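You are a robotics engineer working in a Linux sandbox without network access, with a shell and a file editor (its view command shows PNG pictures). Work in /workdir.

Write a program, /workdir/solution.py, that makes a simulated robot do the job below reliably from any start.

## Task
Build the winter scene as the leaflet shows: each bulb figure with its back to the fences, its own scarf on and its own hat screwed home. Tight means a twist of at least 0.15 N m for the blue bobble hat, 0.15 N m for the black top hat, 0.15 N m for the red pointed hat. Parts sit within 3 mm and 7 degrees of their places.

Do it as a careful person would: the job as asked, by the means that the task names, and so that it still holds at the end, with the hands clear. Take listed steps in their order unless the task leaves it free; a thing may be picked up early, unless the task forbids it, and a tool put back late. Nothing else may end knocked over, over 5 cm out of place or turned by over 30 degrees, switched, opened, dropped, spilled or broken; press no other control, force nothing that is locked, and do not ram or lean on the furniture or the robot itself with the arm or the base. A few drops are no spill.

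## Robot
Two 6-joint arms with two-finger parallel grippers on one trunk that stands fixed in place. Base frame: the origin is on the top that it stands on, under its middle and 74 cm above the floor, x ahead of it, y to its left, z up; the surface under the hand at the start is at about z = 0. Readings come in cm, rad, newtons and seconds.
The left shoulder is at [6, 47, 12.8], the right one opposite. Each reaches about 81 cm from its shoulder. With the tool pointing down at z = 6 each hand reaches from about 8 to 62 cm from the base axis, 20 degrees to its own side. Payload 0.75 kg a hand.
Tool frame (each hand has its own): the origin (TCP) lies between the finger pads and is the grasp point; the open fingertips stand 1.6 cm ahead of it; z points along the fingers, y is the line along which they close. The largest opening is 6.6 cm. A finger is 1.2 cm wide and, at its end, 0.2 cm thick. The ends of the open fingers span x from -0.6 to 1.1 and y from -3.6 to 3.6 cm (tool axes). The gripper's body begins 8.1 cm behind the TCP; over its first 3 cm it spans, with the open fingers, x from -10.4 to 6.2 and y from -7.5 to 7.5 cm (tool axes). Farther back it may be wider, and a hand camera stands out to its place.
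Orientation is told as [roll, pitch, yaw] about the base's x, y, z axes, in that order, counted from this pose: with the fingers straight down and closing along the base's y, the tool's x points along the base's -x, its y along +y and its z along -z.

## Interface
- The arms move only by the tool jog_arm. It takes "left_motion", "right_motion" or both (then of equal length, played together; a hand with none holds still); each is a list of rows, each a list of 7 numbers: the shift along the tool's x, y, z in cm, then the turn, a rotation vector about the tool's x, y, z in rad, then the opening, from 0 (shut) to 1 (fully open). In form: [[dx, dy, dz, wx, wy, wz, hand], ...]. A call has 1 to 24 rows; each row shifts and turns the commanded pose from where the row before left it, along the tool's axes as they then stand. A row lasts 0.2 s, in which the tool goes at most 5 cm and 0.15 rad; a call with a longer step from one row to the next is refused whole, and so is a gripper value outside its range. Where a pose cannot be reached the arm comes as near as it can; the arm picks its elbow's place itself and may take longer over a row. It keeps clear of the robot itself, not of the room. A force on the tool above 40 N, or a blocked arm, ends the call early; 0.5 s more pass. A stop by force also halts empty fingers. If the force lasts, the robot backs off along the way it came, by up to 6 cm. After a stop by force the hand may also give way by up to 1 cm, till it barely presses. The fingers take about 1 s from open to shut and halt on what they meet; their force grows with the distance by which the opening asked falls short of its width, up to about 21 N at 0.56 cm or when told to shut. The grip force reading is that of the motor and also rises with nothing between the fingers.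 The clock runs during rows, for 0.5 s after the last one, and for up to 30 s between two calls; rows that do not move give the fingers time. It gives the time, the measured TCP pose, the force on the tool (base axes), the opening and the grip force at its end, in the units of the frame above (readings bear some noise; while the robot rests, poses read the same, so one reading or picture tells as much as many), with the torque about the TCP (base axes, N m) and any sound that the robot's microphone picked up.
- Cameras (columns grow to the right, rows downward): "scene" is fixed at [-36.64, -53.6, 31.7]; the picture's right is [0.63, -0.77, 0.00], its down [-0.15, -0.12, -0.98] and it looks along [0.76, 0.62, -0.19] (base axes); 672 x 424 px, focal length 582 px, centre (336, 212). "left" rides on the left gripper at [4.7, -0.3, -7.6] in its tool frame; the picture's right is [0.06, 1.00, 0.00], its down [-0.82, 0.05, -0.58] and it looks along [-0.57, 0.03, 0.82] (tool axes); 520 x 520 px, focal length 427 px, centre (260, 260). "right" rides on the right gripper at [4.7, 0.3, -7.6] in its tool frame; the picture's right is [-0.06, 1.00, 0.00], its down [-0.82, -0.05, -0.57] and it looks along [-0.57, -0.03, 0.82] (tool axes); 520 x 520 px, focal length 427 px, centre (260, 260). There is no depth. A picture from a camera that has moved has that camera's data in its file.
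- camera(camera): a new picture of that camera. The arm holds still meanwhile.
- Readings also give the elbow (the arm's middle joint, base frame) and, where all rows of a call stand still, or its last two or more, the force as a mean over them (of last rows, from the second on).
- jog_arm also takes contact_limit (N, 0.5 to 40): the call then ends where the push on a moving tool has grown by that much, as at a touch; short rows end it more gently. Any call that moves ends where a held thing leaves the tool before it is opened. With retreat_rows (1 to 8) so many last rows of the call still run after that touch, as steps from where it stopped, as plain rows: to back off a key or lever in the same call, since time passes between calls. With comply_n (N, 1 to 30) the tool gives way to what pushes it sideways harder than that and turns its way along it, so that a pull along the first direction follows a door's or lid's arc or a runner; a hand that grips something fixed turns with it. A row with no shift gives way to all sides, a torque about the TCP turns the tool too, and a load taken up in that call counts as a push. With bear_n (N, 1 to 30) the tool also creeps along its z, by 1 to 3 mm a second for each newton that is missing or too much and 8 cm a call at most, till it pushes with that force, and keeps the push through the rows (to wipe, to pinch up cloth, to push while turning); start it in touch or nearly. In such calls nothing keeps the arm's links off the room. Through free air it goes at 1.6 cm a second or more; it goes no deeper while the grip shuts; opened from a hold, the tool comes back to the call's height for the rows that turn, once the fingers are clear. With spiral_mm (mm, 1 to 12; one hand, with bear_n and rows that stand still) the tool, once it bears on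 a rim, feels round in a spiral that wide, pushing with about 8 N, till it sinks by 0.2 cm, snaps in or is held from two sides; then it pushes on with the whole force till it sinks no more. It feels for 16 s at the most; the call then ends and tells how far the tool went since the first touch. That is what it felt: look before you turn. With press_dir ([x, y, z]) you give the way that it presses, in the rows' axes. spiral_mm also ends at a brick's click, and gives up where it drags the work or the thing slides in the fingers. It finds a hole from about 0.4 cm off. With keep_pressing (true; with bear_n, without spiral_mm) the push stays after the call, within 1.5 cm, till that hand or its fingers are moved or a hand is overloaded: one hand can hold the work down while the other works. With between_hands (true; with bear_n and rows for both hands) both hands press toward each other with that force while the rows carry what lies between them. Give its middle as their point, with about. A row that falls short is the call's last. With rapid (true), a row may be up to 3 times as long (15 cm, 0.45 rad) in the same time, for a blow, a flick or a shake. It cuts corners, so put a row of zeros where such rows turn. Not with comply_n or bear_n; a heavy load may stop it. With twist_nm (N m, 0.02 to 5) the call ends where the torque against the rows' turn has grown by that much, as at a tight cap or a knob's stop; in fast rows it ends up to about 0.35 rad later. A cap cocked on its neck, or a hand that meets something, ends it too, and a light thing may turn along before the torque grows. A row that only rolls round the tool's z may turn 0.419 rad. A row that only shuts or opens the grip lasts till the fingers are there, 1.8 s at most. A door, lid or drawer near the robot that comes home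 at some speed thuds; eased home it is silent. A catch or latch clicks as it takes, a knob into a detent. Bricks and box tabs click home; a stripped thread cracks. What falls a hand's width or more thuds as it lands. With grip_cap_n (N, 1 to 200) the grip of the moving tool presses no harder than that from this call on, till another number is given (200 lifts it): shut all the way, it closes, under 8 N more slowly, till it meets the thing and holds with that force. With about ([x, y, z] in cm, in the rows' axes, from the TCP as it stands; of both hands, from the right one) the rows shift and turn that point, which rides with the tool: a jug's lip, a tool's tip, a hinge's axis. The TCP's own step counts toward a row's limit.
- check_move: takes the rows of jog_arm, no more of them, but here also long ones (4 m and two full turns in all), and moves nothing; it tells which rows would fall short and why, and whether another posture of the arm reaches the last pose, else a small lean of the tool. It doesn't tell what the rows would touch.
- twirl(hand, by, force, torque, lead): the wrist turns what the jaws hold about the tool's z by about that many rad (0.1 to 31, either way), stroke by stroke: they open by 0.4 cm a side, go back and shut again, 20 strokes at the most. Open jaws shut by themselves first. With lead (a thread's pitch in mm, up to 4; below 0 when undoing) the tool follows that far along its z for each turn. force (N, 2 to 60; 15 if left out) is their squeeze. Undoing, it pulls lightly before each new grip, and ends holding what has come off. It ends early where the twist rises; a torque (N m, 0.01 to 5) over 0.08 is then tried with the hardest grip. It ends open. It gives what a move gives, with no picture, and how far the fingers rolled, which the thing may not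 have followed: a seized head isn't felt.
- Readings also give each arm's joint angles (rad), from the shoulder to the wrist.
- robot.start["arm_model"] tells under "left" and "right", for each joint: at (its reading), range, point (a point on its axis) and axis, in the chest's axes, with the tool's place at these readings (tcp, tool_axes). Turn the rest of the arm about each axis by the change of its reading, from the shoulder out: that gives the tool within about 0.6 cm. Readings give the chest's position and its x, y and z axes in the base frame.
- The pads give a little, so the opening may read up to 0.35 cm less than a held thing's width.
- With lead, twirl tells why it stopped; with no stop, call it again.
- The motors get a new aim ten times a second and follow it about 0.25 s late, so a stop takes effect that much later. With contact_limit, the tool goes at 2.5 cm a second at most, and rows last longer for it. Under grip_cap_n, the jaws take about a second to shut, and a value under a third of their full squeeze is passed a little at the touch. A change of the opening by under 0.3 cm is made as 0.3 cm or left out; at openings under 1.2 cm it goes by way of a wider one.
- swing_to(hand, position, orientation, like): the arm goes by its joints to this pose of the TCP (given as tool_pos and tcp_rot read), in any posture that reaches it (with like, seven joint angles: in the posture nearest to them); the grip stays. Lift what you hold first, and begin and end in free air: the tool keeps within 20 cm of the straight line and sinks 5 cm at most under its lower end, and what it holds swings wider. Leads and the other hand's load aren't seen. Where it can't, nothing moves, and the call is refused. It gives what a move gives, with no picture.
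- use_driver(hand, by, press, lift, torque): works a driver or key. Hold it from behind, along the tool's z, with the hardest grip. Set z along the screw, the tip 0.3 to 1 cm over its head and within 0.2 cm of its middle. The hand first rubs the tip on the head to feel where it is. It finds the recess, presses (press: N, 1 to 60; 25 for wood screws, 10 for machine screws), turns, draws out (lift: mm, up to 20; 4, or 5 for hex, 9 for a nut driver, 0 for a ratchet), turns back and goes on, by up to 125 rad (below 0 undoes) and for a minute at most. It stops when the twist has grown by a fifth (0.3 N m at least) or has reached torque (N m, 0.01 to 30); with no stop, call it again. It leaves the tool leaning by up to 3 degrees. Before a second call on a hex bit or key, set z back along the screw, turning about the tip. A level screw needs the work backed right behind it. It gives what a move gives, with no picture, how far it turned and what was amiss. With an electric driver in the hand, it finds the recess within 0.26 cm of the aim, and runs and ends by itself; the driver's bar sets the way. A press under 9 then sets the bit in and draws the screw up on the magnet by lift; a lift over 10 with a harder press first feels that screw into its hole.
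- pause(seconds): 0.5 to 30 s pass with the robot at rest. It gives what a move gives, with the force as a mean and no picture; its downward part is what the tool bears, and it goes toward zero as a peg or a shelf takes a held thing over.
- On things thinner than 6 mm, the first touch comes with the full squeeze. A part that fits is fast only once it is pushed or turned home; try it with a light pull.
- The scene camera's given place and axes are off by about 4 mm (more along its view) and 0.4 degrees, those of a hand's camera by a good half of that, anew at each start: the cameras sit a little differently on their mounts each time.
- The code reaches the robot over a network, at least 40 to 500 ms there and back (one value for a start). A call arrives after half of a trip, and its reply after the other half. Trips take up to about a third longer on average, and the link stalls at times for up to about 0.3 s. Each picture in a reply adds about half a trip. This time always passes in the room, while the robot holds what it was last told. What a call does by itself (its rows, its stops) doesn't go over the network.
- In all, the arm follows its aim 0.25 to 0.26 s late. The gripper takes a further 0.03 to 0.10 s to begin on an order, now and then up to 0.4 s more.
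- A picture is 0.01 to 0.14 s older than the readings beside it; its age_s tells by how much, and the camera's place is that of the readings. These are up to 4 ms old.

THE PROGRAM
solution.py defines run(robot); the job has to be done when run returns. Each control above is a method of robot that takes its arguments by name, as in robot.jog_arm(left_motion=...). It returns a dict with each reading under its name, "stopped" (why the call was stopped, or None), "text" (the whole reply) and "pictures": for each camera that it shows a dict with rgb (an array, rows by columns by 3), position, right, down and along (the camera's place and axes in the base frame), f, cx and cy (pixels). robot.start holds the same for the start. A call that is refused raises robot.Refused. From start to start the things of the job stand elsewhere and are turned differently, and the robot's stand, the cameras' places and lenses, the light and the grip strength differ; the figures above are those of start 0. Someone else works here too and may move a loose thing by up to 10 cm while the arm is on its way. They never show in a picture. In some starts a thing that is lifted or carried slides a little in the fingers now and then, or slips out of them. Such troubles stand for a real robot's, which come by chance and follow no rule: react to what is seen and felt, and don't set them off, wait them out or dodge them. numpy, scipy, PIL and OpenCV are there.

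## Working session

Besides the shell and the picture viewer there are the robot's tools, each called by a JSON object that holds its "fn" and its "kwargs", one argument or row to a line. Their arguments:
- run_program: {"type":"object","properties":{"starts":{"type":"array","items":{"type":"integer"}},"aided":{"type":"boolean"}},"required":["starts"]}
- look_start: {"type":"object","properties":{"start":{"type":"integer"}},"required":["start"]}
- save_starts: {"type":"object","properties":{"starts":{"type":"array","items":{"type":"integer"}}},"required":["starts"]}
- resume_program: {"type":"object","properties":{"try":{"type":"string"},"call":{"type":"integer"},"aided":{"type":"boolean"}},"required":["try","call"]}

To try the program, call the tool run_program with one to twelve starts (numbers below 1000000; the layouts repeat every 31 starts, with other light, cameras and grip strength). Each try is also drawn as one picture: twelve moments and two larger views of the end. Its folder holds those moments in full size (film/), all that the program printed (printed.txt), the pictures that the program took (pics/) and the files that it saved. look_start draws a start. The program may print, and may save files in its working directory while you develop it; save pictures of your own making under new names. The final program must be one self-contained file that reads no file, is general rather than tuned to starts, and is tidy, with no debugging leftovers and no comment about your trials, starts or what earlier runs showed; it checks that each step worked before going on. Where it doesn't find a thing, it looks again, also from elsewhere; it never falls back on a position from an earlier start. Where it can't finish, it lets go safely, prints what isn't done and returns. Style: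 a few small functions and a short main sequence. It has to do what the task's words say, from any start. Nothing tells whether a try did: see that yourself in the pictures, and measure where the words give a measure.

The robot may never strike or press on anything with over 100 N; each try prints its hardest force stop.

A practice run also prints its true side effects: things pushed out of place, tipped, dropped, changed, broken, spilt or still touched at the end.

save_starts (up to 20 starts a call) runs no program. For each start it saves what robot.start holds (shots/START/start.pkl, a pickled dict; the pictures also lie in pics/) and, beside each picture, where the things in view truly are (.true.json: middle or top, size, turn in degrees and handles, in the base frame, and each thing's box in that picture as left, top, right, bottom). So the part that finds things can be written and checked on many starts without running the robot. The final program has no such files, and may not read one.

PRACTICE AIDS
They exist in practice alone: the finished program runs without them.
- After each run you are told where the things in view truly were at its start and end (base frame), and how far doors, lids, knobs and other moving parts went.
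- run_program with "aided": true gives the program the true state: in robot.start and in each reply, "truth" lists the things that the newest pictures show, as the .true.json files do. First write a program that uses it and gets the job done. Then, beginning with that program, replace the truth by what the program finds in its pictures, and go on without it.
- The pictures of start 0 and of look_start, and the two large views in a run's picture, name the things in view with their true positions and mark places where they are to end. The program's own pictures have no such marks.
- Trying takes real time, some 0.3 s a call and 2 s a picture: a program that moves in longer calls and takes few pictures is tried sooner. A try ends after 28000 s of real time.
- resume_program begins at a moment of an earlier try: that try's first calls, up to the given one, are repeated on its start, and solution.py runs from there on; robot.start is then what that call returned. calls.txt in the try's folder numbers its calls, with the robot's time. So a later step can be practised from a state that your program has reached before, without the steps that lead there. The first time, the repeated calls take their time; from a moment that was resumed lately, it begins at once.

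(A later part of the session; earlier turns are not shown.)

{"fn": "run_program", "kwargs": {
  "starts": [207,208,209,210,211,212,213,214,215,216,217,218],
  "aided": false
}}

```text
start 207: the program ran to its end; ended at 2324 s after 1031 calls; force stops 0; side effects: none; picture: runs/094_start207/film.png
truly, at the start (base frame, cm): pale blue plaque middle [26.7, 11.1, 0.9], turned 164.0 degrees; penguin bulb middle [39.0, 42.5, 6.6], turned -90.0 degrees; yellow scarf ring middle [27.4, -24.7, 2.0], turned 93.0 degrees; snowman bulb middle [39.0, 35.0, 6.6], turned 0.0 degrees; red scarf ring middle [26.6, -9.1, 2.0], turned 93.0 degrees; elf bulb middle [39.0, 50.0, 6.6], turned -90.0 degrees; purple scarf ring middle [27.0, -16.9, 2.0], turned 93.0 degrees; wooden fir tree middle [31.6, 46.9, 5.7], turned 59.0 degrees; wooden fir tree middle [30.0, 34.5, 5.7], turned 90.0 degrees; craft stick fence middle [23.0, 36.5, 4.0], turned -90.0 degrees; blue bobble hat middle [35.4, -18.0, 3.1], turned 152.0 degrees; black top hat middle [44.9, -23.2, 2.5], turned -48.0 degrees; red pointed hat middle [39.9, -6.1, 2.2], turned 10.0 degrees; hat board middle [33.0, -16.6, 0.8], turned -87.0 degrees; winter scene leaflet middle [58.0, 12.5, 13.3], turned -90.0 degrees; figure board middle [32.0, 42.5, 1.2], turned -90.0 degrees
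truly, at the end (base frame, cm): pale blue plaque middle [26.7, 11.1, 0.9], turned 164.0 degrees; penguin bulb middle [36.1, 11.3, 6.5], turned 162.0 degrees; yellow scarf ring middle [36.1, 11.3, 7.4], turned 86.0 degrees; snowman bulb middle [27.4, 13.8, 6.5], turned 164.0 degrees; red scarf ring middle [27.5, 13.8, 7.4], turned 99.0 degrees; elf bulb middle [18.8, 16.3, 6.5], turned 161.0 degrees; purple scarf ring middle [18.9, 16.3, 7.4], turned 55.0 degrees; wooden fir tree middle [37.5, 3.7, 5.6], turned -127.0 degrees; craft stick fence middle [29.8, 5.0, 3.9], turned 163.0 degrees; wooden fir tree middle [13.6, 10.8, 5.6], turned 174.0 degrees; craft stick fence middle [20.8, 7.6, 3.9], turned -17.0 degrees; blue bobble hat middle [36.1, 11.3, 12.4], turned 129.0 degrees; black top hat middle [27.4, 13.8, 11.8], turned -101.0 degrees; red pointed hat middle [18.8, 16.3, 13.2], turned -170.0 degrees; yellow t-shirt middle [38.2, -41.9, 3.1], its own corners (two of the hem, then the upper outer ends) [[39.3, -45.1, 0.9], [40.0, -42.5, 0.1], [46.8, -36.1, 0.1], [28.2, -44.6, 0.2]], the middle of its top edge [36.5, -37.5, 0.2], 21% lying open; figure board middle [31.9, 42.6, 1.2], turned -90.0 degrees
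The winter scene is built.

start 208: the program ran to its end; ended at 2425 s after 1180 calls; force stops 0; side effects: none; picture: runs/094_start208/film.png
truly, at the start (base frame, cm): pale blue plaque middle [26.6, 6.9, 0.9], turned -36.0 degrees; penguin bulb middle [49.4, 38.6, 6.6], turned 157.0 degrees; yellow scarf ring middle [31.0, -30.3, 2.0], turned 90.0 degrees; snowman bulb middle [46.8, 15.6, 2.6], turned -162.0 degrees; red scarf ring middle [31.0, -14.7, 2.0], turned 90.0 degrees; elf bulb middle [40.3, 49.0, 6.6], turned 100.0 degrees; purple scarf ring middle [31.0, -22.5, 2.0], turned 90.0 degrees; wooden fir tree middle [37.3, 36.9, 5.7], turned -85.0 degrees; craft stick fence middle [28.5, 45.5, 4.0], turned -91.0 degrees; wooden fir tree middle [35.4, 31.5, 5.7], turned 89.0 degrees; craft stick fence middle [28.4, 33.5, 4.0], turned -91.0 degrees; blue bobble hat middle [48.1, -16.0, 3.1], turned 76.0 degrees; black top hat middle [48.7, -30.2, 2.5], turned -46.0 degrees; red pointed hat middle [38.5, -14.1, 2.2], turned -167.0 degrees; hat board middle [37.0, -22.5, 0.8], turned -90.0 degrees; winter scene leaflet middle [63.0, 7.5, 13.3], turned -90.0 degrees
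truly, at the end (base frame, cm): pale blue plaque middle [28.6, 8.0, 0.9], turned -36.0 degrees; penguin bulb middle [19.7, 11.0, 6.5], turned -38.0 degrees; yellow scarf ring middle [19.7, 11.0, 7.4], turned -45.0 degrees; snowman bulb middle [27.0, 5.7, 6.5], turned -38.0 degrees; red scarf ring middle [27.0, 5.7, 7.4], turned 85.0 degrees; elf bulb middle [34.3, 0.5, 6.5], turned -38.0 degrees; purple scarf ring middle [34.3, 0.4, 7.4], turned 119.0 degrees; wooden fir tree middle [20.8, 18.6, 5.6], turned -108.0 degrees; craft stick fence middle [27.8, 14.8, 3.9], turned 144.0 degrees; wooden fir tree middle [41.1, 3.9, 5.6], turned 118.0 degrees; craft stick fence middle [35.3, 9.3, 3.9], turned 144.0 degrees; blue bobble hat middle [19.7, 11.0, 12.4], turned 105.0 degrees; black top hat middle [27.0, 5.7, 11.8], turned -35.0 degrees; red pointed hat middle [34.3, 0.5, 13.2], turned -149.0 degrees; yellow t-shirt middle [43.2, -46.9, 3.1], its own corners (two of the hem, then the upper outer ends) [[44.3, -50.1, 0.9], [45.0, -47.5, 0.1], [51.8, -41.1, 0.1], [33.2, -49.6, 0.2]], the middle of its top edge [41.5, -42.5, 0.2], 21% lying open; figure board middle [37.2, 39.5, 1.2], turned -91.0 degrees
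The winter scene is built.

start 209: the program ran to its end; ended at 2261 s after 1159 calls; force stops 0; side effects: none; picture: runs/094_start209/film.png
truly, at the start (base frame, cm): pale blue plaque middle [33.8, -1.6, 0.9], turned -71.0 degrees; penguin bulb middle [44.9, 29.5, 6.6], turned -88.0 degrees; yellow scarf ring middle [31.8, -40.3, 2.0], turned 90.0 degrees; snowman bulb middle [45.2, 22.0, 6.6], turned 2.0 degrees; red scarf ring middle [31.9, -24.7, 2.0], turned 90.0 degrees; elf bulb middle [62.1, 36.0, 2.6], turned 39.0 degrees; purple scarf ring middle [31.9, -32.5, 2.0], turned 90.0 degrees; wooden fir tree middle [35.7, 37.2, 5.7], turned 92.0 degrees; craft stick fence middle [28.8, 35.0, 4.0], turned -88.0 degrees; wooden fir tree middle [36.2, 21.2, 5.7], turned 92.0 degrees; craft stick fence middle [29.1, 23.0, 4.0], turned -88.0 degrees; blue bobble hat middle [40.0, -38.5, 3.1], turned -23.0 degrees; black top hat middle [46.9, -39.7, 2.5], turned -100.0 degrees; red pointed hat middle [46.5, -26.2, 2.2], turned -122.0 degrees; figure board middle [38.0, 29.3, 1.2], turned -88.0 degrees; hat board middle [37.9, -32.5, 0.8], turned -90.0 degrees
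truly, at the end (base frame, cm): pale blue plaque middle [33.6, -1.3, 0.9], turned -71.0 degrees; penguin bulb middle [28.1, 6.4, 6.5], turned -73.0 degrees; yellow scarf ring middle [28.1, 6.4, 7.4], turned -86.0 degrees; snowman bulb middle [31.0, -2.2, 6.5], turned -73.0 degrees; red scarf ring middle [30.9, -2.2, 7.4], turned 97.0 degrees; elf bulb middle [33.8, -10.6, 6.5], turned -71.0 degrees; purple scarf ring middle [33.8, -10.7, 7.4], turned -53.0 degrees; wooden fir tree middle [33.4, 11.9, 5.6], turned 22.0 degrees; craft stick fence middle [39.9, -4.1, 3.9], turned 109.0 degrees; wooden fir tree middle [41.4, -11.8, 5.6], turned 164.0 degrees; craft stick fence middle [36.9, 4.8, 3.9], turned 109.0 degrees; blue bobble hat middle [28.1, 6.4, 12.4], turned -95.0 degrees; black top hat middle [31.0, -2.2, 11.8], turned -155.0 degrees; red pointed hat middle [33.8, -10.6, 13.2], turned -157.0 degrees; red tea towel middle [39.1, 53.6, 1.7], its own corners [[39.8, 44.3, 0.8], [22.1, 50.2, 0.9], [58.7, 54.6, 0.1], [38.8, 44.5, 0.1]], 37% lying open; yellow t-shirt middle [43.2, -56.9, 3.1], its own corners (two of the hem, then the upper outer ends) [[44.3, -60.1, 0.9], [45.0, -57.5, 0.1], [51.8, -51.1, 0.1], [33.2, -59.6, 0.2]], the middle of its top edge [41.5, -52.5, 0.2], 21% lying open
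The winter scene is built.

start 210: the program ran to its end; ended at 2493 s after 1137 calls; force stops 0; side effects: none; picture: runs/094_start210/film.png
truly, at the start (base frame, cm): pale blue plaque middle [28.3, 4.7, 0.9], turned -168.0 degrees; penguin bulb middle [44.0, 37.5, 6.6], turned -90.0 degrees; yellow scarf ring middle [31.9, -31.4, 2.0], turned 95.0 degrees; snowman bulb middle [44.0, 30.0, 6.6], turned 0.0 degrees; red scarf ring middle [30.6, -15.8, 2.0], turned 95.0 degrees; elf bulb middle [44.1, 45.0, 6.6], turned -90.0 degrees; purple scarf ring middle [31.3, -23.6, 2.0], turned 95.0 degrees; wooden fir tree middle [39.9, 44.5, 2.6], turned -123.0 degrees; craft stick fence middle [28.0, 43.5, 4.0], turned -90.0 degrees; wooden fir tree middle [36.6, 34.2, 5.7], turned 68.0 degrees; craft stick fence middle [28.0, 31.5, 4.0], turned -90.0 degrees; blue bobble hat middle [39.6, -22.3, 3.1], turned -10.0 degrees; black top hat middle [38.6, -29.5, 2.5], turned 86.0 degrees; red pointed hat middle [46.8, -16.8, 2.2], turned -34.0 degrees; hat board middle [37.2, -23.1, 0.8], turned -85.0 degrees; figure board middle [37.0, 37.5, 1.2], turned -90.0 degrees
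truly, at the end (base frame, cm): pale blue plaque middle [30.4, 5.2, 0.9], turned -170.0 degrees; penguin bulb middle [38.7, 9.5, 6.5], turned -172.0 degrees; yellow scarf ring middle [38.7, 9.5, 7.4], turned 81.0 degrees; snowman bulb middle [29.9, 7.9, 6.5], turned -172.0 degrees; red scarf ring middle [29.8, 8.0, 7.4], turned 85.0 degrees; elf bulb middle [21.0, 6.3, 6.5], turned -171.0 degrees; purple scarf ring middle [21.0, 6.3, 7.4], turned -62.0 degrees; wooden fir tree middle [18.8, -1.0, 5.6], turned -40.0 degrees; craft stick fence middle [35.9, 1.0, 3.9], turned 10.0 degrees; wooden fir tree middle [43.4, 3.4, 5.6], turned 5.0 degrees; craft stick fence middle [26.7, -0.5, 3.9], turned 10.0 degrees; blue bobble hat middle [38.7, 9.5, 12.4], turned -68.0 degrees; black top hat middle [29.9, 7.9, 11.8], turned -12.0 degrees; red pointed hat middle [21.0, 6.3, 13.2], turned -161.0 degrees; yellow t-shirt middle [43.1, -46.9, 3.0], its own corners (two of the hem, then the upper outer ends) [[44.3, -50.1, 0.9], [45.0, -47.5, 0.1], [51.8, -41.1, 0.1], [33.2, -49.6, 0.2]], the middle of its top edge [41.5, -42.5, 0.2], 21% lying open; figure board middle [36.9, 37.6, 1.2], turned -90.0 degrees
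Trying again: there is no way to bring the right tree to its place.
The winter scene is built.

start 211: the program ran to its end; ended at 2390 s after 1111 calls; force stops 0; side effects: none; picture: runs/094_start211/film.png
truly, at the start (base frame, cm): pale blue plaque middle [32.0, 8.0, 0.9], turned 163.0 degrees; penguin bulb middle [44.4, 37.4, 6.6], turned -94.0 degrees; yellow scarf ring middle [31.0, -30.3, 2.0], turned 90.0 degrees; snowman bulb middle [43.9, 29.9, 6.6], turned -4.0 degrees; red scarf ring middle [31.0, -14.7, 2.0], turned 90.0 degrees; elf bulb middle [44.8, 44.9, 6.6], turned -94.0 degrees; purple scarf ring middle [31.0, -22.5, 2.0], turned 90.0 degrees; wooden fir tree middle [37.5, 43.1, 5.7], turned 73.0 degrees; craft stick fence middle [28.8, 44.4, 4.0], turned -94.0 degrees; wooden fir tree middle [32.7, 27.5, 5.7], turned -115.0 degrees; craft stick fence middle [28.0, 32.4, 4.0], turned -94.0 degrees; blue bobble hat middle [48.7, -30.6, 3.1], turned -66.0 degrees; black top hat middle [39.8, -31.5, 2.5], turned -38.0 degrees; red pointed hat middle [47.7, -19.9, 2.2], turned -94.0 degrees; hat board middle [37.0, -22.5, 0.8], turned -90.0 degrees; figure board middle [37.4, 37.8, 1.2], turned -94.0 degrees
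truly, at the end (base frame, cm): pale blue plaque middle [32.1, 8.1, 0.9], turned 163.0 degrees; penguin bulb middle [41.5, 8.2, 6.5], turned 163.0 degrees; yellow scarf ring middle [41.5, 8.2, 7.4], turned 93.0 degrees; snowman bulb middle [32.9, 10.8, 6.5], turned 160.0 degrees; red scarf ring middle [32.9, 10.8, 7.4], turned 68.0 degrees; elf bulb middle [24.3, 13.5, 6.5], turned 161.0 degrees; purple scarf ring middle [24.3, 13.5, 7.4], turned 86.0 degrees; wooden fir tree middle [18.9, 8.1, 5.6], turned -3.0 degrees; craft stick fence middle [26.1, 4.8, 3.9], turned -17.0 degrees; wooden fir tree middle [42.8, 0.7, 5.6], turned -16.0 degrees; craft stick fence middle [35.1, 2.0, 3.9], turned -17.0 degrees; blue bobble hat middle [41.5, 8.2, 12.4], turned -121.0 degrees; black top hat middle [32.9, 10.8, 11.8], turned 122.0 degrees; red pointed hat middle [24.3, 13.5, 13.2], turned -171.0 degrees; yellow t-shirt middle [43.2, -46.9, 3.1], its own corners (two of the hem, then the upper outer ends) [[44.3, -50.1, 0.9], [45.0, -47.5, 0.1], [51.8, -41.1, 0.1], [33.2, -49.6, 0.2]], the middle of its top edge [41.5, -42.5, 0.2], 21% lying open; figure board middle [37.5, 37.8, 1.2], turned -94.0 degrees
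Trying again: the top hat is no longer where it was.
The winter scene is built.

start 212: the program ran to its end; ended at 2045 s after 1014 calls; force stops 0; side effects: none; picture: runs/094_start212/film.png
truly, at the start (base frame, cm): pale blue plaque middle [25.9, 8.0, 0.9], turned 135.0 degrees; penguin bulb middle [39.4, 37.9, 6.6], turned -91.0 degrees; yellow scarf ring middle [26.0, -30.3, 2.0], turned 90.0 degrees; snowman bulb middle [39.2, 30.4, 6.6], turned -1.0 degrees; red scarf ring middle [26.0, -14.7, 2.0], turned 90.0 degrees; elf bulb middle [39.6, 45.4, 6.6], turned -91.0 degrees; purple scarf ring middle [26.0, -22.5, 2.0], turned 90.0 degrees; wooden fir tree middle [30.6, 46.1, 5.7], turned 89.0 degrees; craft stick fence middle [23.5, 44.3, 4.0], turned -91.0 degrees; wooden fir tree middle [30.2, 30.1, 5.7], turned 89.0 degrees; craft stick fence middle [23.3, 32.3, 4.0], turned -91.0 degrees; blue bobble hat middle [44.1, -26.5, 3.1], turned 2.0 degrees; black top hat middle [34.6, -23.2, 2.5], turned -137.0 degrees; red pointed hat middle [43.2, -19.1, 2.2], turned -65.0 degrees; winter scene leaflet middle [58.0, 7.5, 13.3], turned -90.0 degrees; hat board middle [32.0, -22.5, 0.8], turned -90.0 degrees
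truly, at the end (base frame, cm): pale blue plaque middle [25.9, 8.0, 0.9], turned 134.0 degrees; penguin bulb middle [34.2, 3.5, 6.5], turned 132.0 degrees; yellow scarf ring middle [34.2, 3.5, 7.4], turned -68.0 degrees; snowman bulb middle [27.9, 9.9, 6.5], turned 132.0 degrees; red scarf ring middle [28.0, 9.9, 7.4], turned 33.0 degrees; elf bulb middle [21.6, 16.4, 6.5], turned 133.0 degrees; purple scarf ring middle [21.7, 16.4, 7.4], turned 29.0 degrees; wooden fir tree middle [31.8, -3.7, 5.6], turned 166.0 degrees; craft stick fence middle [25.7, 1.1, 3.9], turned 135.0 degrees; wooden fir tree middle [14.4, 14.1, 5.6], turned -139.0 degrees; craft stick fence middle [19.1, 7.8, 3.9], turned -45.0 degrees; blue bobble hat middle [34.2, 3.5, 12.4], turned 39.0 degrees; black top hat middle [27.9, 9.9, 11.8], turned 33.0 degrees; red pointed hat middle [21.6, 16.4, 13.2], turned -159.0 degrees; yellow t-shirt middle [38.2, -46.9, 3.1], its own corners (two of the hem, then the upper outer ends) [[39.3, -50.1, 0.9], [40.0, -47.5, 0.1], [46.8, -41.1, 0.1], [28.2, -49.6, 0.2]], the middle of its top edge [36.5, -42.5, 0.2], 21% lying open; figure board middle [32.3, 38.1, 1.2], turned -91.0 degrees
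The winter scene is built.

start 213: the program ran to its end; ended at 2678 s after 1327 calls; force stops 0; side effects: none; picture: runs/094_start213/film.png
truly, at the start (base frame, cm): pale blue plaque middle [37.6, 7.4, 0.9], turned -88.0 degrees; penguin bulb middle [44.6, 37.7, 6.6], turned -91.0 degrees; yellow scarf ring middle [31.7, -31.0, 2.0], turned 91.0 degrees; snowman bulb middle [44.5, 30.2, 6.6], turned -1.0 degrees; red scarf ring middle [31.5, -15.4, 2.0], turned 91.0 degrees; elf bulb middle [44.7, 45.2, 6.6], turned -91.0 degrees; purple scarf ring middle [31.6, -23.2, 2.0], turned 91.0 degrees; wooden fir tree middle [35.7, 45.8, 5.7], turned 89.0 degrees; craft stick fence middle [28.7, 43.9, 4.0], turned -91.0 degrees; wooden fir tree middle [37.8, 37.8, 5.7], turned -177.0 degrees; craft stick fence middle [28.5, 31.9, 4.0], turned -91.0 degrees; blue bobble hat middle [47.7, -23.7, 3.1], turned -176.0 degrees; black top hat middle [41.1, -29.3, 2.5], turned 175.0 degrees; red pointed hat middle [17.6, -17.5, 1.4], turned -22.0 degrees; hat board middle [37.6, -23.1, 0.8], turned -89.0 degrees; figure board middle [37.6, 37.8, 1.2], turned -91.0 degrees
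truly, at the end (base frame, cm): pale blue plaque middle [37.6, 7.4, 0.9], turned -88.0 degrees; penguin bulb middle [34.6, 16.4, 6.5], turned -88.0 degrees; yellow scarf ring middle [34.6, 16.4, 7.4], turned 34.0 degrees; snowman bulb middle [34.8, 7.3, 6.5], turned -90.0 degrees; red scarf ring middle [34.8, 7.3, 7.4], turned 70.0 degrees; elf bulb middle [35.2, -1.7, 6.5], turned -90.0 degrees; purple scarf ring middle [35.1, -1.7, 7.4], turned 96.0 degrees; wooden fir tree middle [42.1, -4.9, 5.6], turned -91.0 degrees; craft stick fence middle [42.5, 12.3, 3.9], turned 92.0 degrees; wooden fir tree middle [41.2, 20.0, 5.6], turned 121.0 degrees; craft stick fence middle [42.8, 2.9, 3.9], turned 92.0 degrees; blue bobble hat middle [34.6, 16.4, 12.4], turned -72.0 degrees; black top hat middle [34.8, 7.3, 11.8], turned -6.0 degrees; red pointed hat middle [35.2, -1.7, 13.2], turned -56.0 degrees; yellow t-shirt middle [43.2, -46.9, 3.1], its own corners (two of the hem, then the upper outer ends) [[44.3, -50.1, 0.9], [45.0, -47.5, 0.1], [51.8, -41.1, 0.1], [33.2, -49.6, 0.2]], the middle of its top edge [41.5, -42.5, 0.2], 21% lying open; figure board middle [37.6, 37.7, 1.2], turned -91.0 degrees
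The winter scene is built.

start 214: the program ran to its end; ended at 2755 s after 1307 calls; force stops 0; side effects: none; picture: runs/094_start214/film.png
truly, at the start (base frame, cm): pale blue plaque middle [28.9, 0.1, 0.9], turned -171.0 degrees; penguin bulb middle [45.1, 34.6, 6.6], turned -90.0 degrees; yellow scarf ring middle [31.0, -35.3, 2.0], turned 90.0 degrees; snowman bulb middle [45.1, 27.1, 6.6], turned 0.0 degrees; red scarf ring middle [31.0, -19.7, 2.0], turned 90.0 degrees; elf bulb middle [50.2, 44.0, 6.6], turned -122.0 degrees; purple scarf ring middle [31.0, -27.5, 2.0], turned 90.0 degrees; wooden fir tree middle [38.9, 40.2, 5.7], turned 1.0 degrees; craft stick fence middle [29.1, 40.6, 4.0], turned -90.0 degrees; wooden fir tree middle [37.1, 22.1, 4.9], turned -179.0 degrees; craft stick fence middle [29.1, 28.6, 4.0], turned -90.0 degrees; blue bobble hat middle [48.5, -21.8, 3.1], turned -168.0 degrees; black top hat middle [44.1, -28.6, 2.5], turned -29.0 degrees; red pointed hat middle [38.5, -14.1, 1.7], turned -23.0 degrees; hat board middle [37.0, -27.5, 0.8], turned -90.0 degrees; figure board middle [38.1, 34.6, 1.2], turned -90.0 degrees
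truly, at the end (base frame, cm): pale blue plaque middle [30.0, 2.3, 0.9], turned -171.0 degrees; penguin bulb middle [38.5, 6.5, 6.5], turned -173.0 degrees; yellow scarf ring middle [38.5, 6.5, 7.4], turned -117.0 degrees; snowman bulb middle [29.6, 5.1, 6.5], turned -172.0 degrees; red scarf ring middle [29.6, 5.0, 7.4], turned -97.0 degrees; elf bulb middle [20.7, 3.5, 6.5], turned -171.0 degrees; purple scarf ring middle [20.7, 3.6, 7.4], turned -167.0 degrees; wooden fir tree middle [43.0, 0.4, 5.6], turned 59.0 degrees; craft stick fence middle [26.2, -3.5, 3.9], turned 9.0 degrees; wooden fir tree middle [18.4, -3.7, 5.6], turned 174.0 degrees; craft stick fence middle [35.4, -1.7, 3.9], turned -171.0 degrees; blue bobble hat middle [38.5, 6.5, 12.4], turned 165.0 degrees; black top hat middle [29.6, 5.1, 11.8], turned 175.0 degrees; red pointed hat middle [20.7, 3.5, 13.2], turned -112.0 degrees; yellow t-shirt middle [43.2, -51.9, 3.1], its own corners (two of the hem, then the upper outer ends) [[44.3, -55.1, 0.9], [45.0, -52.5, 0.1], [51.8, -46.1, 0.1], [33.2, -54.6, 0.2]], the middle of its top edge [41.5, -47.5, 0.2], 21% lying open; figure board middle [38.0, 34.6, 1.2], turned -90.0 degrees
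Trying again: the left fence does not go into its place.
The winter scene is built.

start 215: the program ran to its end; ended at 2562 s after 1129 calls; force stops 0; side effects: none; picture: runs/094_start215/film.png
truly, at the start (base frame, cm): pale blue plaque middle [34.1, 9.8, 0.9], turned -21.0 degrees; penguin bulb middle [44.3, 38.7, 6.6], turned -82.0 degrees; yellow scarf ring middle [31.0, -30.3, 2.0], turned 90.0 degrees; snowman bulb middle [45.3, 31.2, 6.6], turned 8.0 degrees; red scarf ring middle [31.0, -14.7, 2.0], turned 90.0 degrees; elf bulb middle [47.4, 49.6, 6.6], turned 91.0 degrees; purple scarf ring middle [31.0, -22.5, 2.0], turned 90.0 degrees; wooden fir tree middle [37.0, 48.8, 5.7], turned 110.0 degrees; craft stick fence middle [27.6, 42.5, 4.0], turned -82.0 degrees; wooden fir tree middle [36.4, 29.5, 5.7], turned 98.0 degrees; craft stick fence middle [29.2, 30.6, 4.0], turned -82.0 degrees; blue bobble hat middle [50.9, -24.7, 2.9], turned 115.0 degrees; black top hat middle [37.2, -26.4, 2.5], turned 86.0 degrees; red pointed hat middle [39.3, -19.0, 2.2], turned -8.0 degrees; hat board middle [37.0, -22.5, 0.8], turned -90.0 degrees; figure board middle [37.3, 37.7, 1.2], turned -82.0 degrees
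truly, at the end (base frame, cm): pale blue plaque middle [34.2, 9.9, 0.9], turned -21.0 degrees; penguin bulb middle [24.8, 10.6, 6.5], turned -23.0 degrees; yellow scarf ring middle [24.8, 10.6, 7.4], turned -75.0 degrees; snowman bulb middle [33.1, 7.3, 6.5], turned -23.0 degrees; red scarf ring middle [33.1, 7.3, 7.4], turned 72.0 degrees; elf bulb middle [41.5, 4.0, 6.5], turned -23.0 degrees; purple scarf ring middle [41.5, 4.1, 7.4], turned -96.0 degrees; wooden fir tree middle [24.0, 18.2, 5.6], turned 92.0 degrees; craft stick fence middle [40.3, 12.9, 3.9], turned 158.0 degrees; wooden fir tree middle [47.3, 9.1, 5.6], turned 111.0 degrees; craft stick fence middle [31.6, 16.4, 3.9], turned 159.0 degrees; blue bobble hat middle [24.8, 10.6, 12.4], turned -168.0 degrees; black top hat middle [33.1, 7.3, 11.8], turned -145.0 degrees; red pointed hat middle [41.5, 4.0, 13.2], turned -177.0 degrees; yellow t-shirt middle [43.2, -46.9, 3.1], its own corners (two of the hem, then the upper outer ends) [[44.3, -50.1, 0.9], [45.0, -47.5, 0.1], [51.8, -41.1, 0.1], [33.2, -49.6, 0.2]], the middle of its top edge [41.5, -42.5, 0.2], 21% lying open; figure board middle [37.3, 37.7, 1.2], turned -82.0 degrees
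Trying again: the elf has slipped out of the fingers.
The winter scene is built.

start 216: the program ran to its end; ended at 2494 s after 1205 calls; force stops 0; side effects: none; picture: runs/094_start216/film.png
truly, at the start (base frame, cm): pale blue plaque middle [30.1, 9.3, 0.9], turned -15.0 degrees; penguin bulb middle [39.5, 37.5, 6.6], turned -90.0 degrees; yellow scarf ring middle [26.0, -30.3, 2.0], turned 90.0 degrees; snowman bulb middle [39.4, 30.0, 6.6], turned 0.0 degrees; elf bulb middle [39.5, 45.0, 6.6], turned -90.0 degrees; purple scarf ring middle [26.0, -22.5, 2.0], turned 90.0 degrees; wooden fir tree middle [32.1, 37.4, 5.7], turned -143.0 degrees; craft stick fence middle [23.5, 43.6, 4.0], turned -90.0 degrees; wooden fir tree middle [21.3, 21.4, 1.7], turned 77.0 degrees; craft stick fence middle [23.3, 31.6, 4.0], turned -90.0 degrees; blue bobble hat middle [44.7, -24.1, 3.1], turned -178.0 degrees; black top hat middle [34.5, -13.5, 2.5], turned 0.0 degrees; red pointed hat middle [37.1, -20.6, 2.2], turned 2.0 degrees; hat board middle [32.0, -22.5, 0.8], turned -90.0 degrees; figure board middle [32.5, 37.5, 1.2], turned -90.0 degrees; winter scene leaflet middle [58.0, 7.5, 13.3], turned -90.0 degrees
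truly, at the end (base frame, cm): pale blue plaque middle [30.2, 9.3, 0.9], turned -15.0 degrees; penguin bulb middle [20.8, 8.9, 6.5], turned -17.0 degrees; yellow scarf ring middle [20.8, 8.9, 7.4], turned -24.0 degrees; snowman bulb middle [29.4, 6.6, 6.5], turned -18.0 degrees; red scarf ring middle [29.5, 6.5, 7.4], turned 80.0 degrees; elf bulb middle [38.1, 4.2, 6.5], turned -17.0 degrees; purple scarf ring middle [38.1, 4.2, 7.4], turned 54.0 degrees; wooden fir tree middle [19.1, 16.4, 5.6], turned -147.0 degrees; craft stick fence middle [27.0, 15.3, 3.9], turned 165.0 degrees; wooden fir tree middle [43.3, 9.8, 5.6], turned -154.0 degrees; craft stick fence middle [36.1, 12.8, 3.9], turned 164.0 degrees; blue bobble hat middle [20.8, 8.9, 12.4], turned -144.0 degrees; black top hat middle [29.4, 6.6, 11.8], turned -3.0 degrees; red pointed hat middle [38.1, 4.2, 13.2], turned -169.0 degrees; yellow t-shirt middle [38.2, -46.9, 3.1], its own corners (two of the hem, then the upper outer ends) [[39.3, -50.1, 0.9], [40.0, -47.5, 0.1], [46.8, -41.1, 0.1], [28.2, -49.6, 0.2]], the middle of its top edge [36.5, -42.5, 0.2], 21% lying open; figure board middle [32.3, 37.5, 1.2], turned -91.0 degrees
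The winter scene is built.

start 217: the program ran to its end; ended at 2293 s after 1044 calls; force stops 0; side effects: none; picture: runs/094_start217/film.png
truly, at the start (base frame, cm): pale blue plaque middle [26.8, 6.3, 0.9], turned -8.0 degrees; penguin bulb middle [44.4, 37.1, 6.6], turned -89.0 degrees; yellow scarf ring middle [31.0, -30.3, 2.0], turned 90.0 degrees; snowman bulb middle [44.5, 29.6, 6.6], turned 1.0 degrees; red scarf ring middle [31.0, -14.7, 2.0], turned 90.0 degrees; elf bulb middle [44.3, 44.6, 6.6], turned -89.0 degrees; purple scarf ring middle [31.0, -22.5, 2.0], turned 90.0 degrees; wooden fir tree middle [35.2, 49.6, 4.9], turned 1.0 degrees; craft stick fence middle [28.4, 42.9, 4.0], turned -89.0 degrees; wooden fir tree middle [35.5, 29.0, 5.7], turned 91.0 degrees; craft stick fence middle [28.5, 30.9, 4.0], turned -89.0 degrees; blue bobble hat middle [48.2, -17.1, 3.1], turned -9.0 degrees; black top hat middle [23.2, -10.2, 2.2], turned 83.0 degrees; red pointed hat middle [42.3, -12.0, 2.2], turned 80.0 degrees; hat board middle [37.0, -22.5, 0.8], turned -90.0 degrees; figure board middle [37.4, 37.1, 1.2], turned -89.0 degrees
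truly, at the end (base frame, cm): pale blue plaque middle [30.0, 7.7, 0.9], turned -8.0 degrees; penguin bulb middle [20.7, 6.2, 6.5], turned -11.0 degrees; yellow scarf ring middle [20.7, 6.2, 7.4], turned -71.0 degrees; snowman bulb middle [29.6, 4.9, 6.5], turned -11.0 degrees; red scarf ring middle [29.7, 4.9, 7.4], turned 60.0 degrees; elf bulb middle [38.5, 3.6, 6.5], turned -10.0 degrees; purple scarf ring middle [38.5, 3.6, 7.4], turned 81.0 degrees; wooden fir tree middle [18.2, 13.5, 5.6], turned -1.0 degrees; craft stick fence middle [26.1, 13.4, 3.9], turned 172.0 degrees; wooden fir tree middle [43.0, 9.8, 5.6], turned -171.0 degrees; craft stick fence middle [35.4, 11.9, 3.9], turned 171.0 degrees; blue bobble hat middle [20.7, 6.2, 12.4], turned 106.0 degrees; black top hat middle [29.6, 4.9, 11.8], turned 49.0 degrees; red pointed hat middle [38.5, 3.6, 13.2], turned -163.0 degrees; yellow t-shirt middle [43.2, -46.9, 3.1], its own corners (two of the hem, then the upper outer ends) [[44.3, -50.1, 0.9], [45.0, -47.5, 0.1], [51.8, -41.1, 0.1], [33.2, -49.6, 0.2]], the middle of its top edge [41.5, -42.5, 0.2], 21% lying open; figure board middle [37.3, 37.2, 1.2], turned -90.0 degrees
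The winter scene is built.

start 218: the program ran to its end; ended at 2335 s after 1071 calls; force stops 0; side effects: none; picture: runs/094_start218/film.png
truly, at the start (base frame, cm): pale blue plaque middle [24.3, 2.2, 0.9], turned 169.0 degrees; penguin bulb middle [45.2, 33.8, 6.6], turned -91.0 degrees; yellow scarf ring middle [31.5, -35.9, 2.0], turned 90.0 degrees; snowman bulb middle [45.1, 26.3, 6.6], turned -1.0 degrees; red scarf ring middle [31.6, -20.3, 2.0], turned 90.0 degrees; elf bulb middle [50.8, 44.2, 6.6], turned 68.0 degrees; purple scarf ring middle [31.6, -28.1, 2.0], turned 90.0 degrees; wooden fir tree middle [38.2, 34.9, 5.7], turned -143.0 degrees; craft stick fence middle [29.4, 40.1, 4.0], turned -91.0 degrees; wooden fir tree middle [36.0, 26.0, 5.7], turned 89.0 degrees; craft stick fence middle [29.1, 28.1, 4.0], turned -91.0 degrees; blue bobble hat middle [45.9, -27.9, 3.1], turned 4.0 degrees; black top hat middle [46.5, -36.0, 2.5], turned 86.0 degrees; red pointed hat middle [46.5, -14.9, 1.7], turned -51.0 degrees; hat board middle [37.6, -28.1, 0.8], turned -90.0 degrees; figure board middle [38.2, 33.9, 1.2], turned -91.0 degrees
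truly, at the end (base frame, cm): pale blue plaque middle [27.2, 2.7, 0.9], turned 167.0 degrees; penguin bulb middle [36.7, 3.4, 6.5], turned 165.0 degrees; yellow scarf ring middle [36.7, 3.4, 7.4], turned -112.0 degrees; snowman bulb middle [27.9, 5.4, 6.5], turned 165.0 degrees; red scarf ring middle [27.9, 5.4, 7.4], turned -107.0 degrees; elf bulb middle [19.1, 7.5, 6.5], turned 165.0 degrees; purple scarf ring middle [19.1, 7.5, 7.4], turned -66.0 degrees; wooden fir tree middle [38.6, -4.0, 5.6], turned 47.0 degrees; craft stick fence middle [30.7, -3.2, 3.9], turned -13.0 degrees; wooden fir tree middle [14.2, 1.6, 5.6], turned -123.0 degrees; craft stick fence middle [21.5, -1.1, 3.9], turned -13.0 degrees; blue bobble hat middle [36.7, 3.4, 12.4], turned -92.0 degrees; black top hat middle [27.9, 5.4, 11.8], turned -107.0 degrees; red pointed hat middle [19.1, 7.5, 13.2], turned 164.0 degrees; yellow t-shirt middle [43.2, -51.9, 3.1], its own corners (two of the hem, then the upper outer ends) [[44.3, -55.1, 0.9], [45.0, -52.5, 0.1], [51.8, -46.1, 0.1], [33.2, -54.6, 0.2]], the middle of its top edge [41.5, -47.5, 0.2], 21% lying open; figure board middle [38.2, 33.9, 1.2], turned -91.0 degrees
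The winter scene is built.
```

```bash
cd /workdir; ls runs/094_start215; cat runs/094_start215/printed.txt; tail -5 runs/094_start215/calls.txt; cat exp/log.py | head -150
```

```text
calls.txt
film
film.png
pics
printed.txt
solution.py
Trying again: the elf has slipped out of the fingers.
The winter scene is built.
1125 2540.4 s camera
1126 2544.3 s jog_arm
1127 2544.6 s camera
1128 2558.3 s jog_arm
1129 2562.0 s jog_arm


import pickle,sys,os,time,traceback,functools
LOG=[];ST=dict(sc=None,depth=0,truth={},G=np.eye(4),tag='',t0=time.time())
KEY={'purple scarf':'purple','bobble hat':'bobble','pointed hat':'pointed'}
def key_of(th):return KEY.get(th.name,th.name.replace('left ','').replace('right ',''))
def P(*a):print('%5.0f'%ST['sc'].link.reply['time_s'],' '*ST['depth'],*a)
def strip(r):return {k:v for k,v in r.items() if k not in('truth','text','pictures')}
def rel(A,B):
    d=inv(A)@B;return 'd%s t%.1f y%.1f'%((d[:3,3]).round(2),lean(d)/DEG,heading(d)/DEG)
def note_truth(T):
    for t in T or []:
        if 'yaw' not in t:continue
        L=ST['truth'].setdefault(t['name'],[]);two='tree' in t['name'] or 'fence' in t['name']
        old=min(L,key=lambda o:length(np.array(o['centre'])-t['centre']),default=None)
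        if two:
            same=[u for u in T if u['name']==t['name']]
            if len({tuple(u['centre']) for u in same})>1:L[:]=list({tuple(u['centre']):u for u in same}.values());continue
            if old is not None and length(np.array(old['centre'])-t['centre'])<.5:L.remove(old)
            L.append(t);L[:]=L[-4:];continue
        if old is not None:
            d=length(np.array(old['centre'])-t['centre']);cur=ST.get('cur')
            if (d>.35 or abs(old['tilt']-t['tilt'])>6) and not(cur and key_of(cur) in t['name']):P('!!MOVED',t['name'],old['centre'],old['yaw'],old['tilt'],'->',t['centre'],t['yaw'],t['tilt'])
            L.remove(old)
        L.append(t)
def truth(th,T):
    ts=[t for t in ST.get('now') or [] if key_of(th) in t['name']]
    if not ts or T is None:return 'T?'
    m=carry(T,th.shape.middle);t=min(ts,key=lambda t:length(carry(ST['G'],t['centre'])-m))
    s='Terr%s tilt %.0f/%d'%((m-carry(ST['G'],t['centre'])).round(2),lean(T)/DEG,t['tilt'])
    if len(th.turns)>1 and t['tilt']<20:s+=' yaw%.0f'%wrap((heading(T)-heading(ST['G']))/DEG-t['yaw'],360 if th.shape.marks else 180)
    return s
def _picture(s,a,_pic=Scene.picture):
    ST['calls']+=1;r=s.link.robot.camera(camera=a.side);a.picture=lambda:View(a,r['pictures'][a.side]);v=_pic(s,a)
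    rec=dict(tag=ST['tag'],side=a.side,pic={k:x for k,x in r['pictures'][a.side].items() if k!='rgb'},png=cv2.imencode('.png',v.rgb)[1],truth=r.get('truth'),read=strip(s.link.reply),t=r.get('time_s'),
        things={t.name:(t.pose,t.placed) for t in(s.plaque,*s.things)},loads={b.side:(b.load.name,b.grip) for b in s.arms if b.load})
    v.n=ST['n']=ST.get('n',-1)+1
    with open('log.pkl','ab') as f:pickle.dump(rec,f)
    if r.get('truth'):ST['now']=r['truth']
    note_truth(r.get('truth'));return v
Scene.picture=_picture
def _call(s,control,_c=Link.call,**k):
    ST['calls']+=1;r=_c(s,control,**k);extra=[l for l in r['text'].split('\n') if any(w in l.lower() for w in('sound','heard','thud','click','crack','reach'))and 'joints allow' not in l]
    if (r['stopped'] and 'torque grew' not in r['stopped']) or extra:P('!!',(r['stopped'] or '').replace('the commanded pose is now the measured one','')[:100],[e.split('can:')[-1] for e in extra],[(a.q,a.tool[:3,3].round(),a.read('force')) for a in ST['sc'].arms if a.side+'_motion' in k],ST['tag'])
    return r
Link.call=_call
def wrapf(name,after=None,before=None,nest=False):
    f=globals()[name]
    @functools.wraps(f)
    def g(*a,**k):
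        m=before(*a,**k) if before else None
        ST['depth']+=nest;old=ST['tag'];ST['tag']=name if nest else old
        try:r=f(*a,**k)
        finally:ST['depth']-=nest;ST['tag']=old
        if after:after(r,m,*a,**k)
        return r
    globals()[name]=g
def fs(f):return 'm%.2f(l%.2f s%.2f n%d)%s'%(f.merit,f.likeness,f.support,f.count,' face' if f.face_seen else '')
def vs(V):return [v.n for v in V] if len(V)<9 else len(V)
def a_cal(r,m,sc):
    t=ST['truth'].get('pale blue plaque')
    if t:ST['G']=sc.plaque.pose@inv(pose(rot_z(t[0]['yaw']*DEG),[*t[0]['centre'][:2],0]))
    P('cal',len(r),'miss %.1f'%ST['miss'],sc.plaque.pose[:2,3],round(heading(sc.plaque.pose)/DEG,1),'G',ST['G'][:2,3])
def a_survey(r,m,sc):
    c={a.side:a.errors for a in sc.arms};c.update({a.side+'_col':a.table_colour for a in sc.arms});c['plaque']=sc.plaque.pose;c['furniture']=[T for _,T in sc.furniture];c['G']=ST['G'];c['room']=sc.ground.room
    c['things']={t.name:(t.pose,t.face_seen) for t in sc.things};pickle.dump(c,open('cal.pkl','wb'))
def alltruth():ST['now']=[t for L in ST['truth'].values() for t in L]
wrapf('calibrate',lambda r,m,*a:ST.update(miss=r[1].max(initial=0)) or (r[1].max(initial=0)>10 and P('calmiss',r[1].round(0))))
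wrapf('calibrate_arms',a_cal,nest=True);wrapf('survey',a_survey,nest=True)
wrapf('find',lambda r,m,th,V,*a:(alltruth(),P('find',th.name,vs(V),fs(r),truth(th,r.pose))))
wrapf('find_near',lambda r,m,th,V,o:(alltruth(),P('near',th.name if ST['tag']=='review' else '',vs(V),fs(r),truth(th,r.pose),('| '+rel(th.nearest_place(r.pose),r.pose)) if th.base.placed and length(th.places()[0][:3,3]-r.pose[:3,3])<2 else '')))
wrapf('last_look',lambda r,m,sc,a,th:P('last',ST['n'],fs(r),(th.middle-m).round(2),truth(th,th.pose)),lambda sc,a,th:th.middle)
import resource
def b_adv(sc,th):
    ST['cur']=th;P('==',th.name,th.tries,'cpu%.0f real%.0f mem%d call%d'%(time.process_time(),time.time()-ST['t0'],resource.getrusage(0).ru_maxrss/1024,ST['calls']))
    A=('errors','sag','way','aim','opening','table_colour','booked')
    with open('states.pkl','ab') as f:pickle.dump(dict(call=ST['calls'],thing=th.name,G=ST['G'],truth=ST['truth'],arms=[{k:getattr(a,k) for k in A} for a in sc.arms],room=sc.ground.room,furniture=[T for _,T in sc.furniture],
        things=[{k:getattr(t,k) for k in('pose','last_seen','face_seen','placed','turned','tight','caught','tries','troubles')} for t in(sc.plaque,*sc.things)]),f)
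ST['calls']=0
wrapf('advance',before=b_adv,nest=True)
wrapf('plan_moves',lambda M,m,sc,th:P('plan',*['%s p%.0f @%s %s'%(x.arm.side,180-lean(x.grip)/DEG,carry(inv(x.grip),PAD*UP).round(1),'in' if x.last else x.end[:3,3].round()) for x in M]))
wrapf('grasp',lambda r,m,sc,a,th,s,g,*x:P('grasp',a.side,a.width,step_between(r,g)[3:].round(2)))
def a_ease(r,m,a,T,*x):
    ST['ease_n']=ST.get('ease_n',0)+1;ST.setdefault('ease_miss',[]).append(str(step_between(a.tool,T)[3:].round(2)))
    if not r or length(step_between(a.tool,T)[3:])>.45:P('ease',r,step_between(a.tool,T)[3:].round(2))
wrapf('ease_to',a_ease)
wrapf('edge_to',lambda r,m,a,T:ST['calls']>m[0] and P('edge',ST['calls']-m[0],m[1][3:].round(2),'%.1f'%(length(m[1][:3])/DEG),'->',step_between(a.tool,T)[3:].round(2),'%.1f'%(length(step_between(a.tool,T)[:3])/DEG),'lead',a.lead),lambda a,T:(ST['calls'],step_between(a.tool,T)))
def a_load(r,m,a,V,*x):
    th=a.load;s='';b=th.base;ts=[t for t in ST.get('now') or [] if key_of(th) in t['name']];tb=ST['truth'].get(next((k for k in ST['truth'] if key_of(b) in k),None))
    if ts and tb and b.pose is not None:
        m=carry(r.pose,th.shape.middle);t=min(ts,key=lambda t:length(carry(ST['G'],t['centre'])-m));B=pose(rot_z(tb[0]['yaw']*DEG),tb[0]['centre'])@shift(*-b.shape.middle)
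        s='Tmm%s tilt %.0f/%d'%((10*(carry(inv(b.pose),m)-carry(inv(B),t['centre']))).round(1),lean(r.pose)/DEG,t['tilt'])
        if len(th.turns)>1:s+=' yaw%.0f'%wrap((heading(r.pose)-heading(b.pose))/DEG-t['yaw']+tb[0]['yaw'],180)
    P('load',vs(V),'s%.2f n%d'%(r.support,r.count),rel(a.tool@a.grip,r.pose),s)
wrapf('fit_load',a_load)
def _fo(shape,*a,_f=fit_outline,**k):
    r=_f(shape,*a,**k)
    if ST.get('first'):ST['first']=0;ST['base']=r
    return r
fit_outline=_fo
def b_lined(sc,b,*a):ST['first']=1;return b.pose
wrapf('lined_up',lambda r,m,sc,b,*a:P('base','s%.2f n%d'%(ST['base'].support,ST['base'].count),rel(m,b.pose)),b_lined)
wrapf('sight_plaque',lambda r,m,v,*a:ST['tag']!='calibrate_arms' and (r is None or r.support<.8 or r.count<50) and P('plaque',v.n,r and fs(r)))
wrapf('follow_plaque',lambda r,m,sc:length(sc.plaque.pose-m).max()>1e-9 and P('plaque moved',rel(m,sc.plaque.pose),truth(sc.plaque,sc.plaque.pose)),lambda sc:sc.plaque.pose)
wrapf('better_plaque_pose',lambda r,m,sc:P('slack %.3f'%plaque_slack(sc,sc.plaque.pose),r is not None and ('-> %.3f'%plaque_slack(sc,r),rel(sc.plaque.pose,r))))
wrapf('line_up',lambda r,m,a,g,w:P('lineup %.0fs'%(a.link.reply['time_s']-m),rel(g,a.tool@a.grip)),lambda a,g,w:a.link.reply['time_s'])
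wrapf('enter',lambda r,m,a,p,k:not r and P('BLOCKED',rel(p,a.tool@a.grip)))
wrapf('press_home',lambda r,m,a,p:P('home' if r else 'NOT HOME',rel(p,a.tool@a.grip),a.read('force'),a.width))
def a_stroke(r,m,a,h,g,ang,tw):
    if r or abs(ang)<1 or ang<0:P('turned %.2f of %.2f -> %.1f'%(h.turned-m,ang,h.turned),a.side,r,ST['strokes'][-2:])
wrapf('stroke',a_stroke,lambda a,h,*x:h.turned);ST['strokes']=[]
def _jog(s,steps,_j=Arm.jog,**k):
    b=s.tool;lead=s.lead;sg=s.motors.tool(s.q+s.sag)[:3,3]-s.read_pose()[:3,3];r=_j(s,steps,**k)
    if 'twist_nm' in k:P('stroke',s.side,'lead',lead,'sag %.2f'%sg[2],'moved',s.tool[:3,3]-b[:3,3],'bend %.2f'%s.q[2],r)
    if 'twist_nm' in k:ST['strokes'].append('%s w%.2f tq%.2f'%('' if r else '!',s.width,s.read('ft_torque')[2]))
    return r
Arm.jog=_jog
wrapf('review',nest=True,before=lambda sc:P('review'));wrapf('put_away',before=lambda sc,a:P('put_away'));wrapf('hand_over',before=lambda *a:P('hand_over'));wrapf('retrieve',before=lambda *a:P('retrieve'));wrapf('set_upright',before=lambda *a:P('set_upright'));wrapf('set_down',before=lambda *a:P('set_down'))
wrapf('look_at',lambda r,m,sc,p,*a:not r and P('NO VIEW',np.atleast_2d(p).mean(0)))
def verdict(sc):
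    T=ST['truth'];pl=T.get('pale blue plaque')
    if not pl:return
    B=inv(pose(rot_z(pl[0]['yaw']*DEG),[*pl[0]['centre'][:2],0]));out=[]
    for th in sc.things:
        S=shift(*th.spot) if th.snug else shift(*th.base.spot)@shift(*th.spot)@shift(z=-th.thread);goal=carry(S,th.shape.middle)
        ts=[t for k,L in T.items() if key_of(th) in k for t in L]
        if not ts:out.append(th.name+' ?');continue
        t=min(ts,key=lambda t:length(carry(B,t['centre'])-goal));e=carry(B,t['centre'])-goal;y=wrap(t['yaw']-pl[0]['yaw'],360 if th.shape.marks else 180)*(len(th.turns)>1)
        P('final',th.name,e.round(2),'tilt',t['tilt'],'yaw',y)
        if length(e)>.3 or t['tilt']>6 or abs(y)>6:out.append('%s %.2f t%d y%d'%(th.name,length(e),t['tilt'],y))
    P('VERDICT',out or 'OK','cpu%.0f real%.0f'%(time.process_time(),time.time()-ST['t0']))
_run=run
def _init(s,robot,_i=Scene.__init__):_i(s,robot);ST['sc']=s
Scene.__init__=_init
def run(robot):
    sys.stdout=open('out.txt','w',buffering=1);np.set_printoptions(precision=2,suppress=True,linewidth=170,floatmode='maxprec')
    pickle.dump(dict(robot.start),open('start.pkl','wb'))
    try:resumed(robot,*RESUME) if 'RESUME' in globals() else _run(robot)
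    except Exception:print(traceback.format_exc())
    verdict(ST['sc'])

def resumed(robot,name,call):
    d='/workdir/runs/'+name;f=open(d+'/states.pkl','rb')
    while True:
        S=pickle.load(f)
        if S['call']==call:break
    class R:
        start=pickle.load(open(d+'/start.pkl','rb'))
        def __getattr__(s,k):return getattr(robot,k)
    pickle.dump(R.start,open('start.pkl','wb'));open('cal.pkl','wb').write(open(d+'/cal.pkl','rb').read())
```

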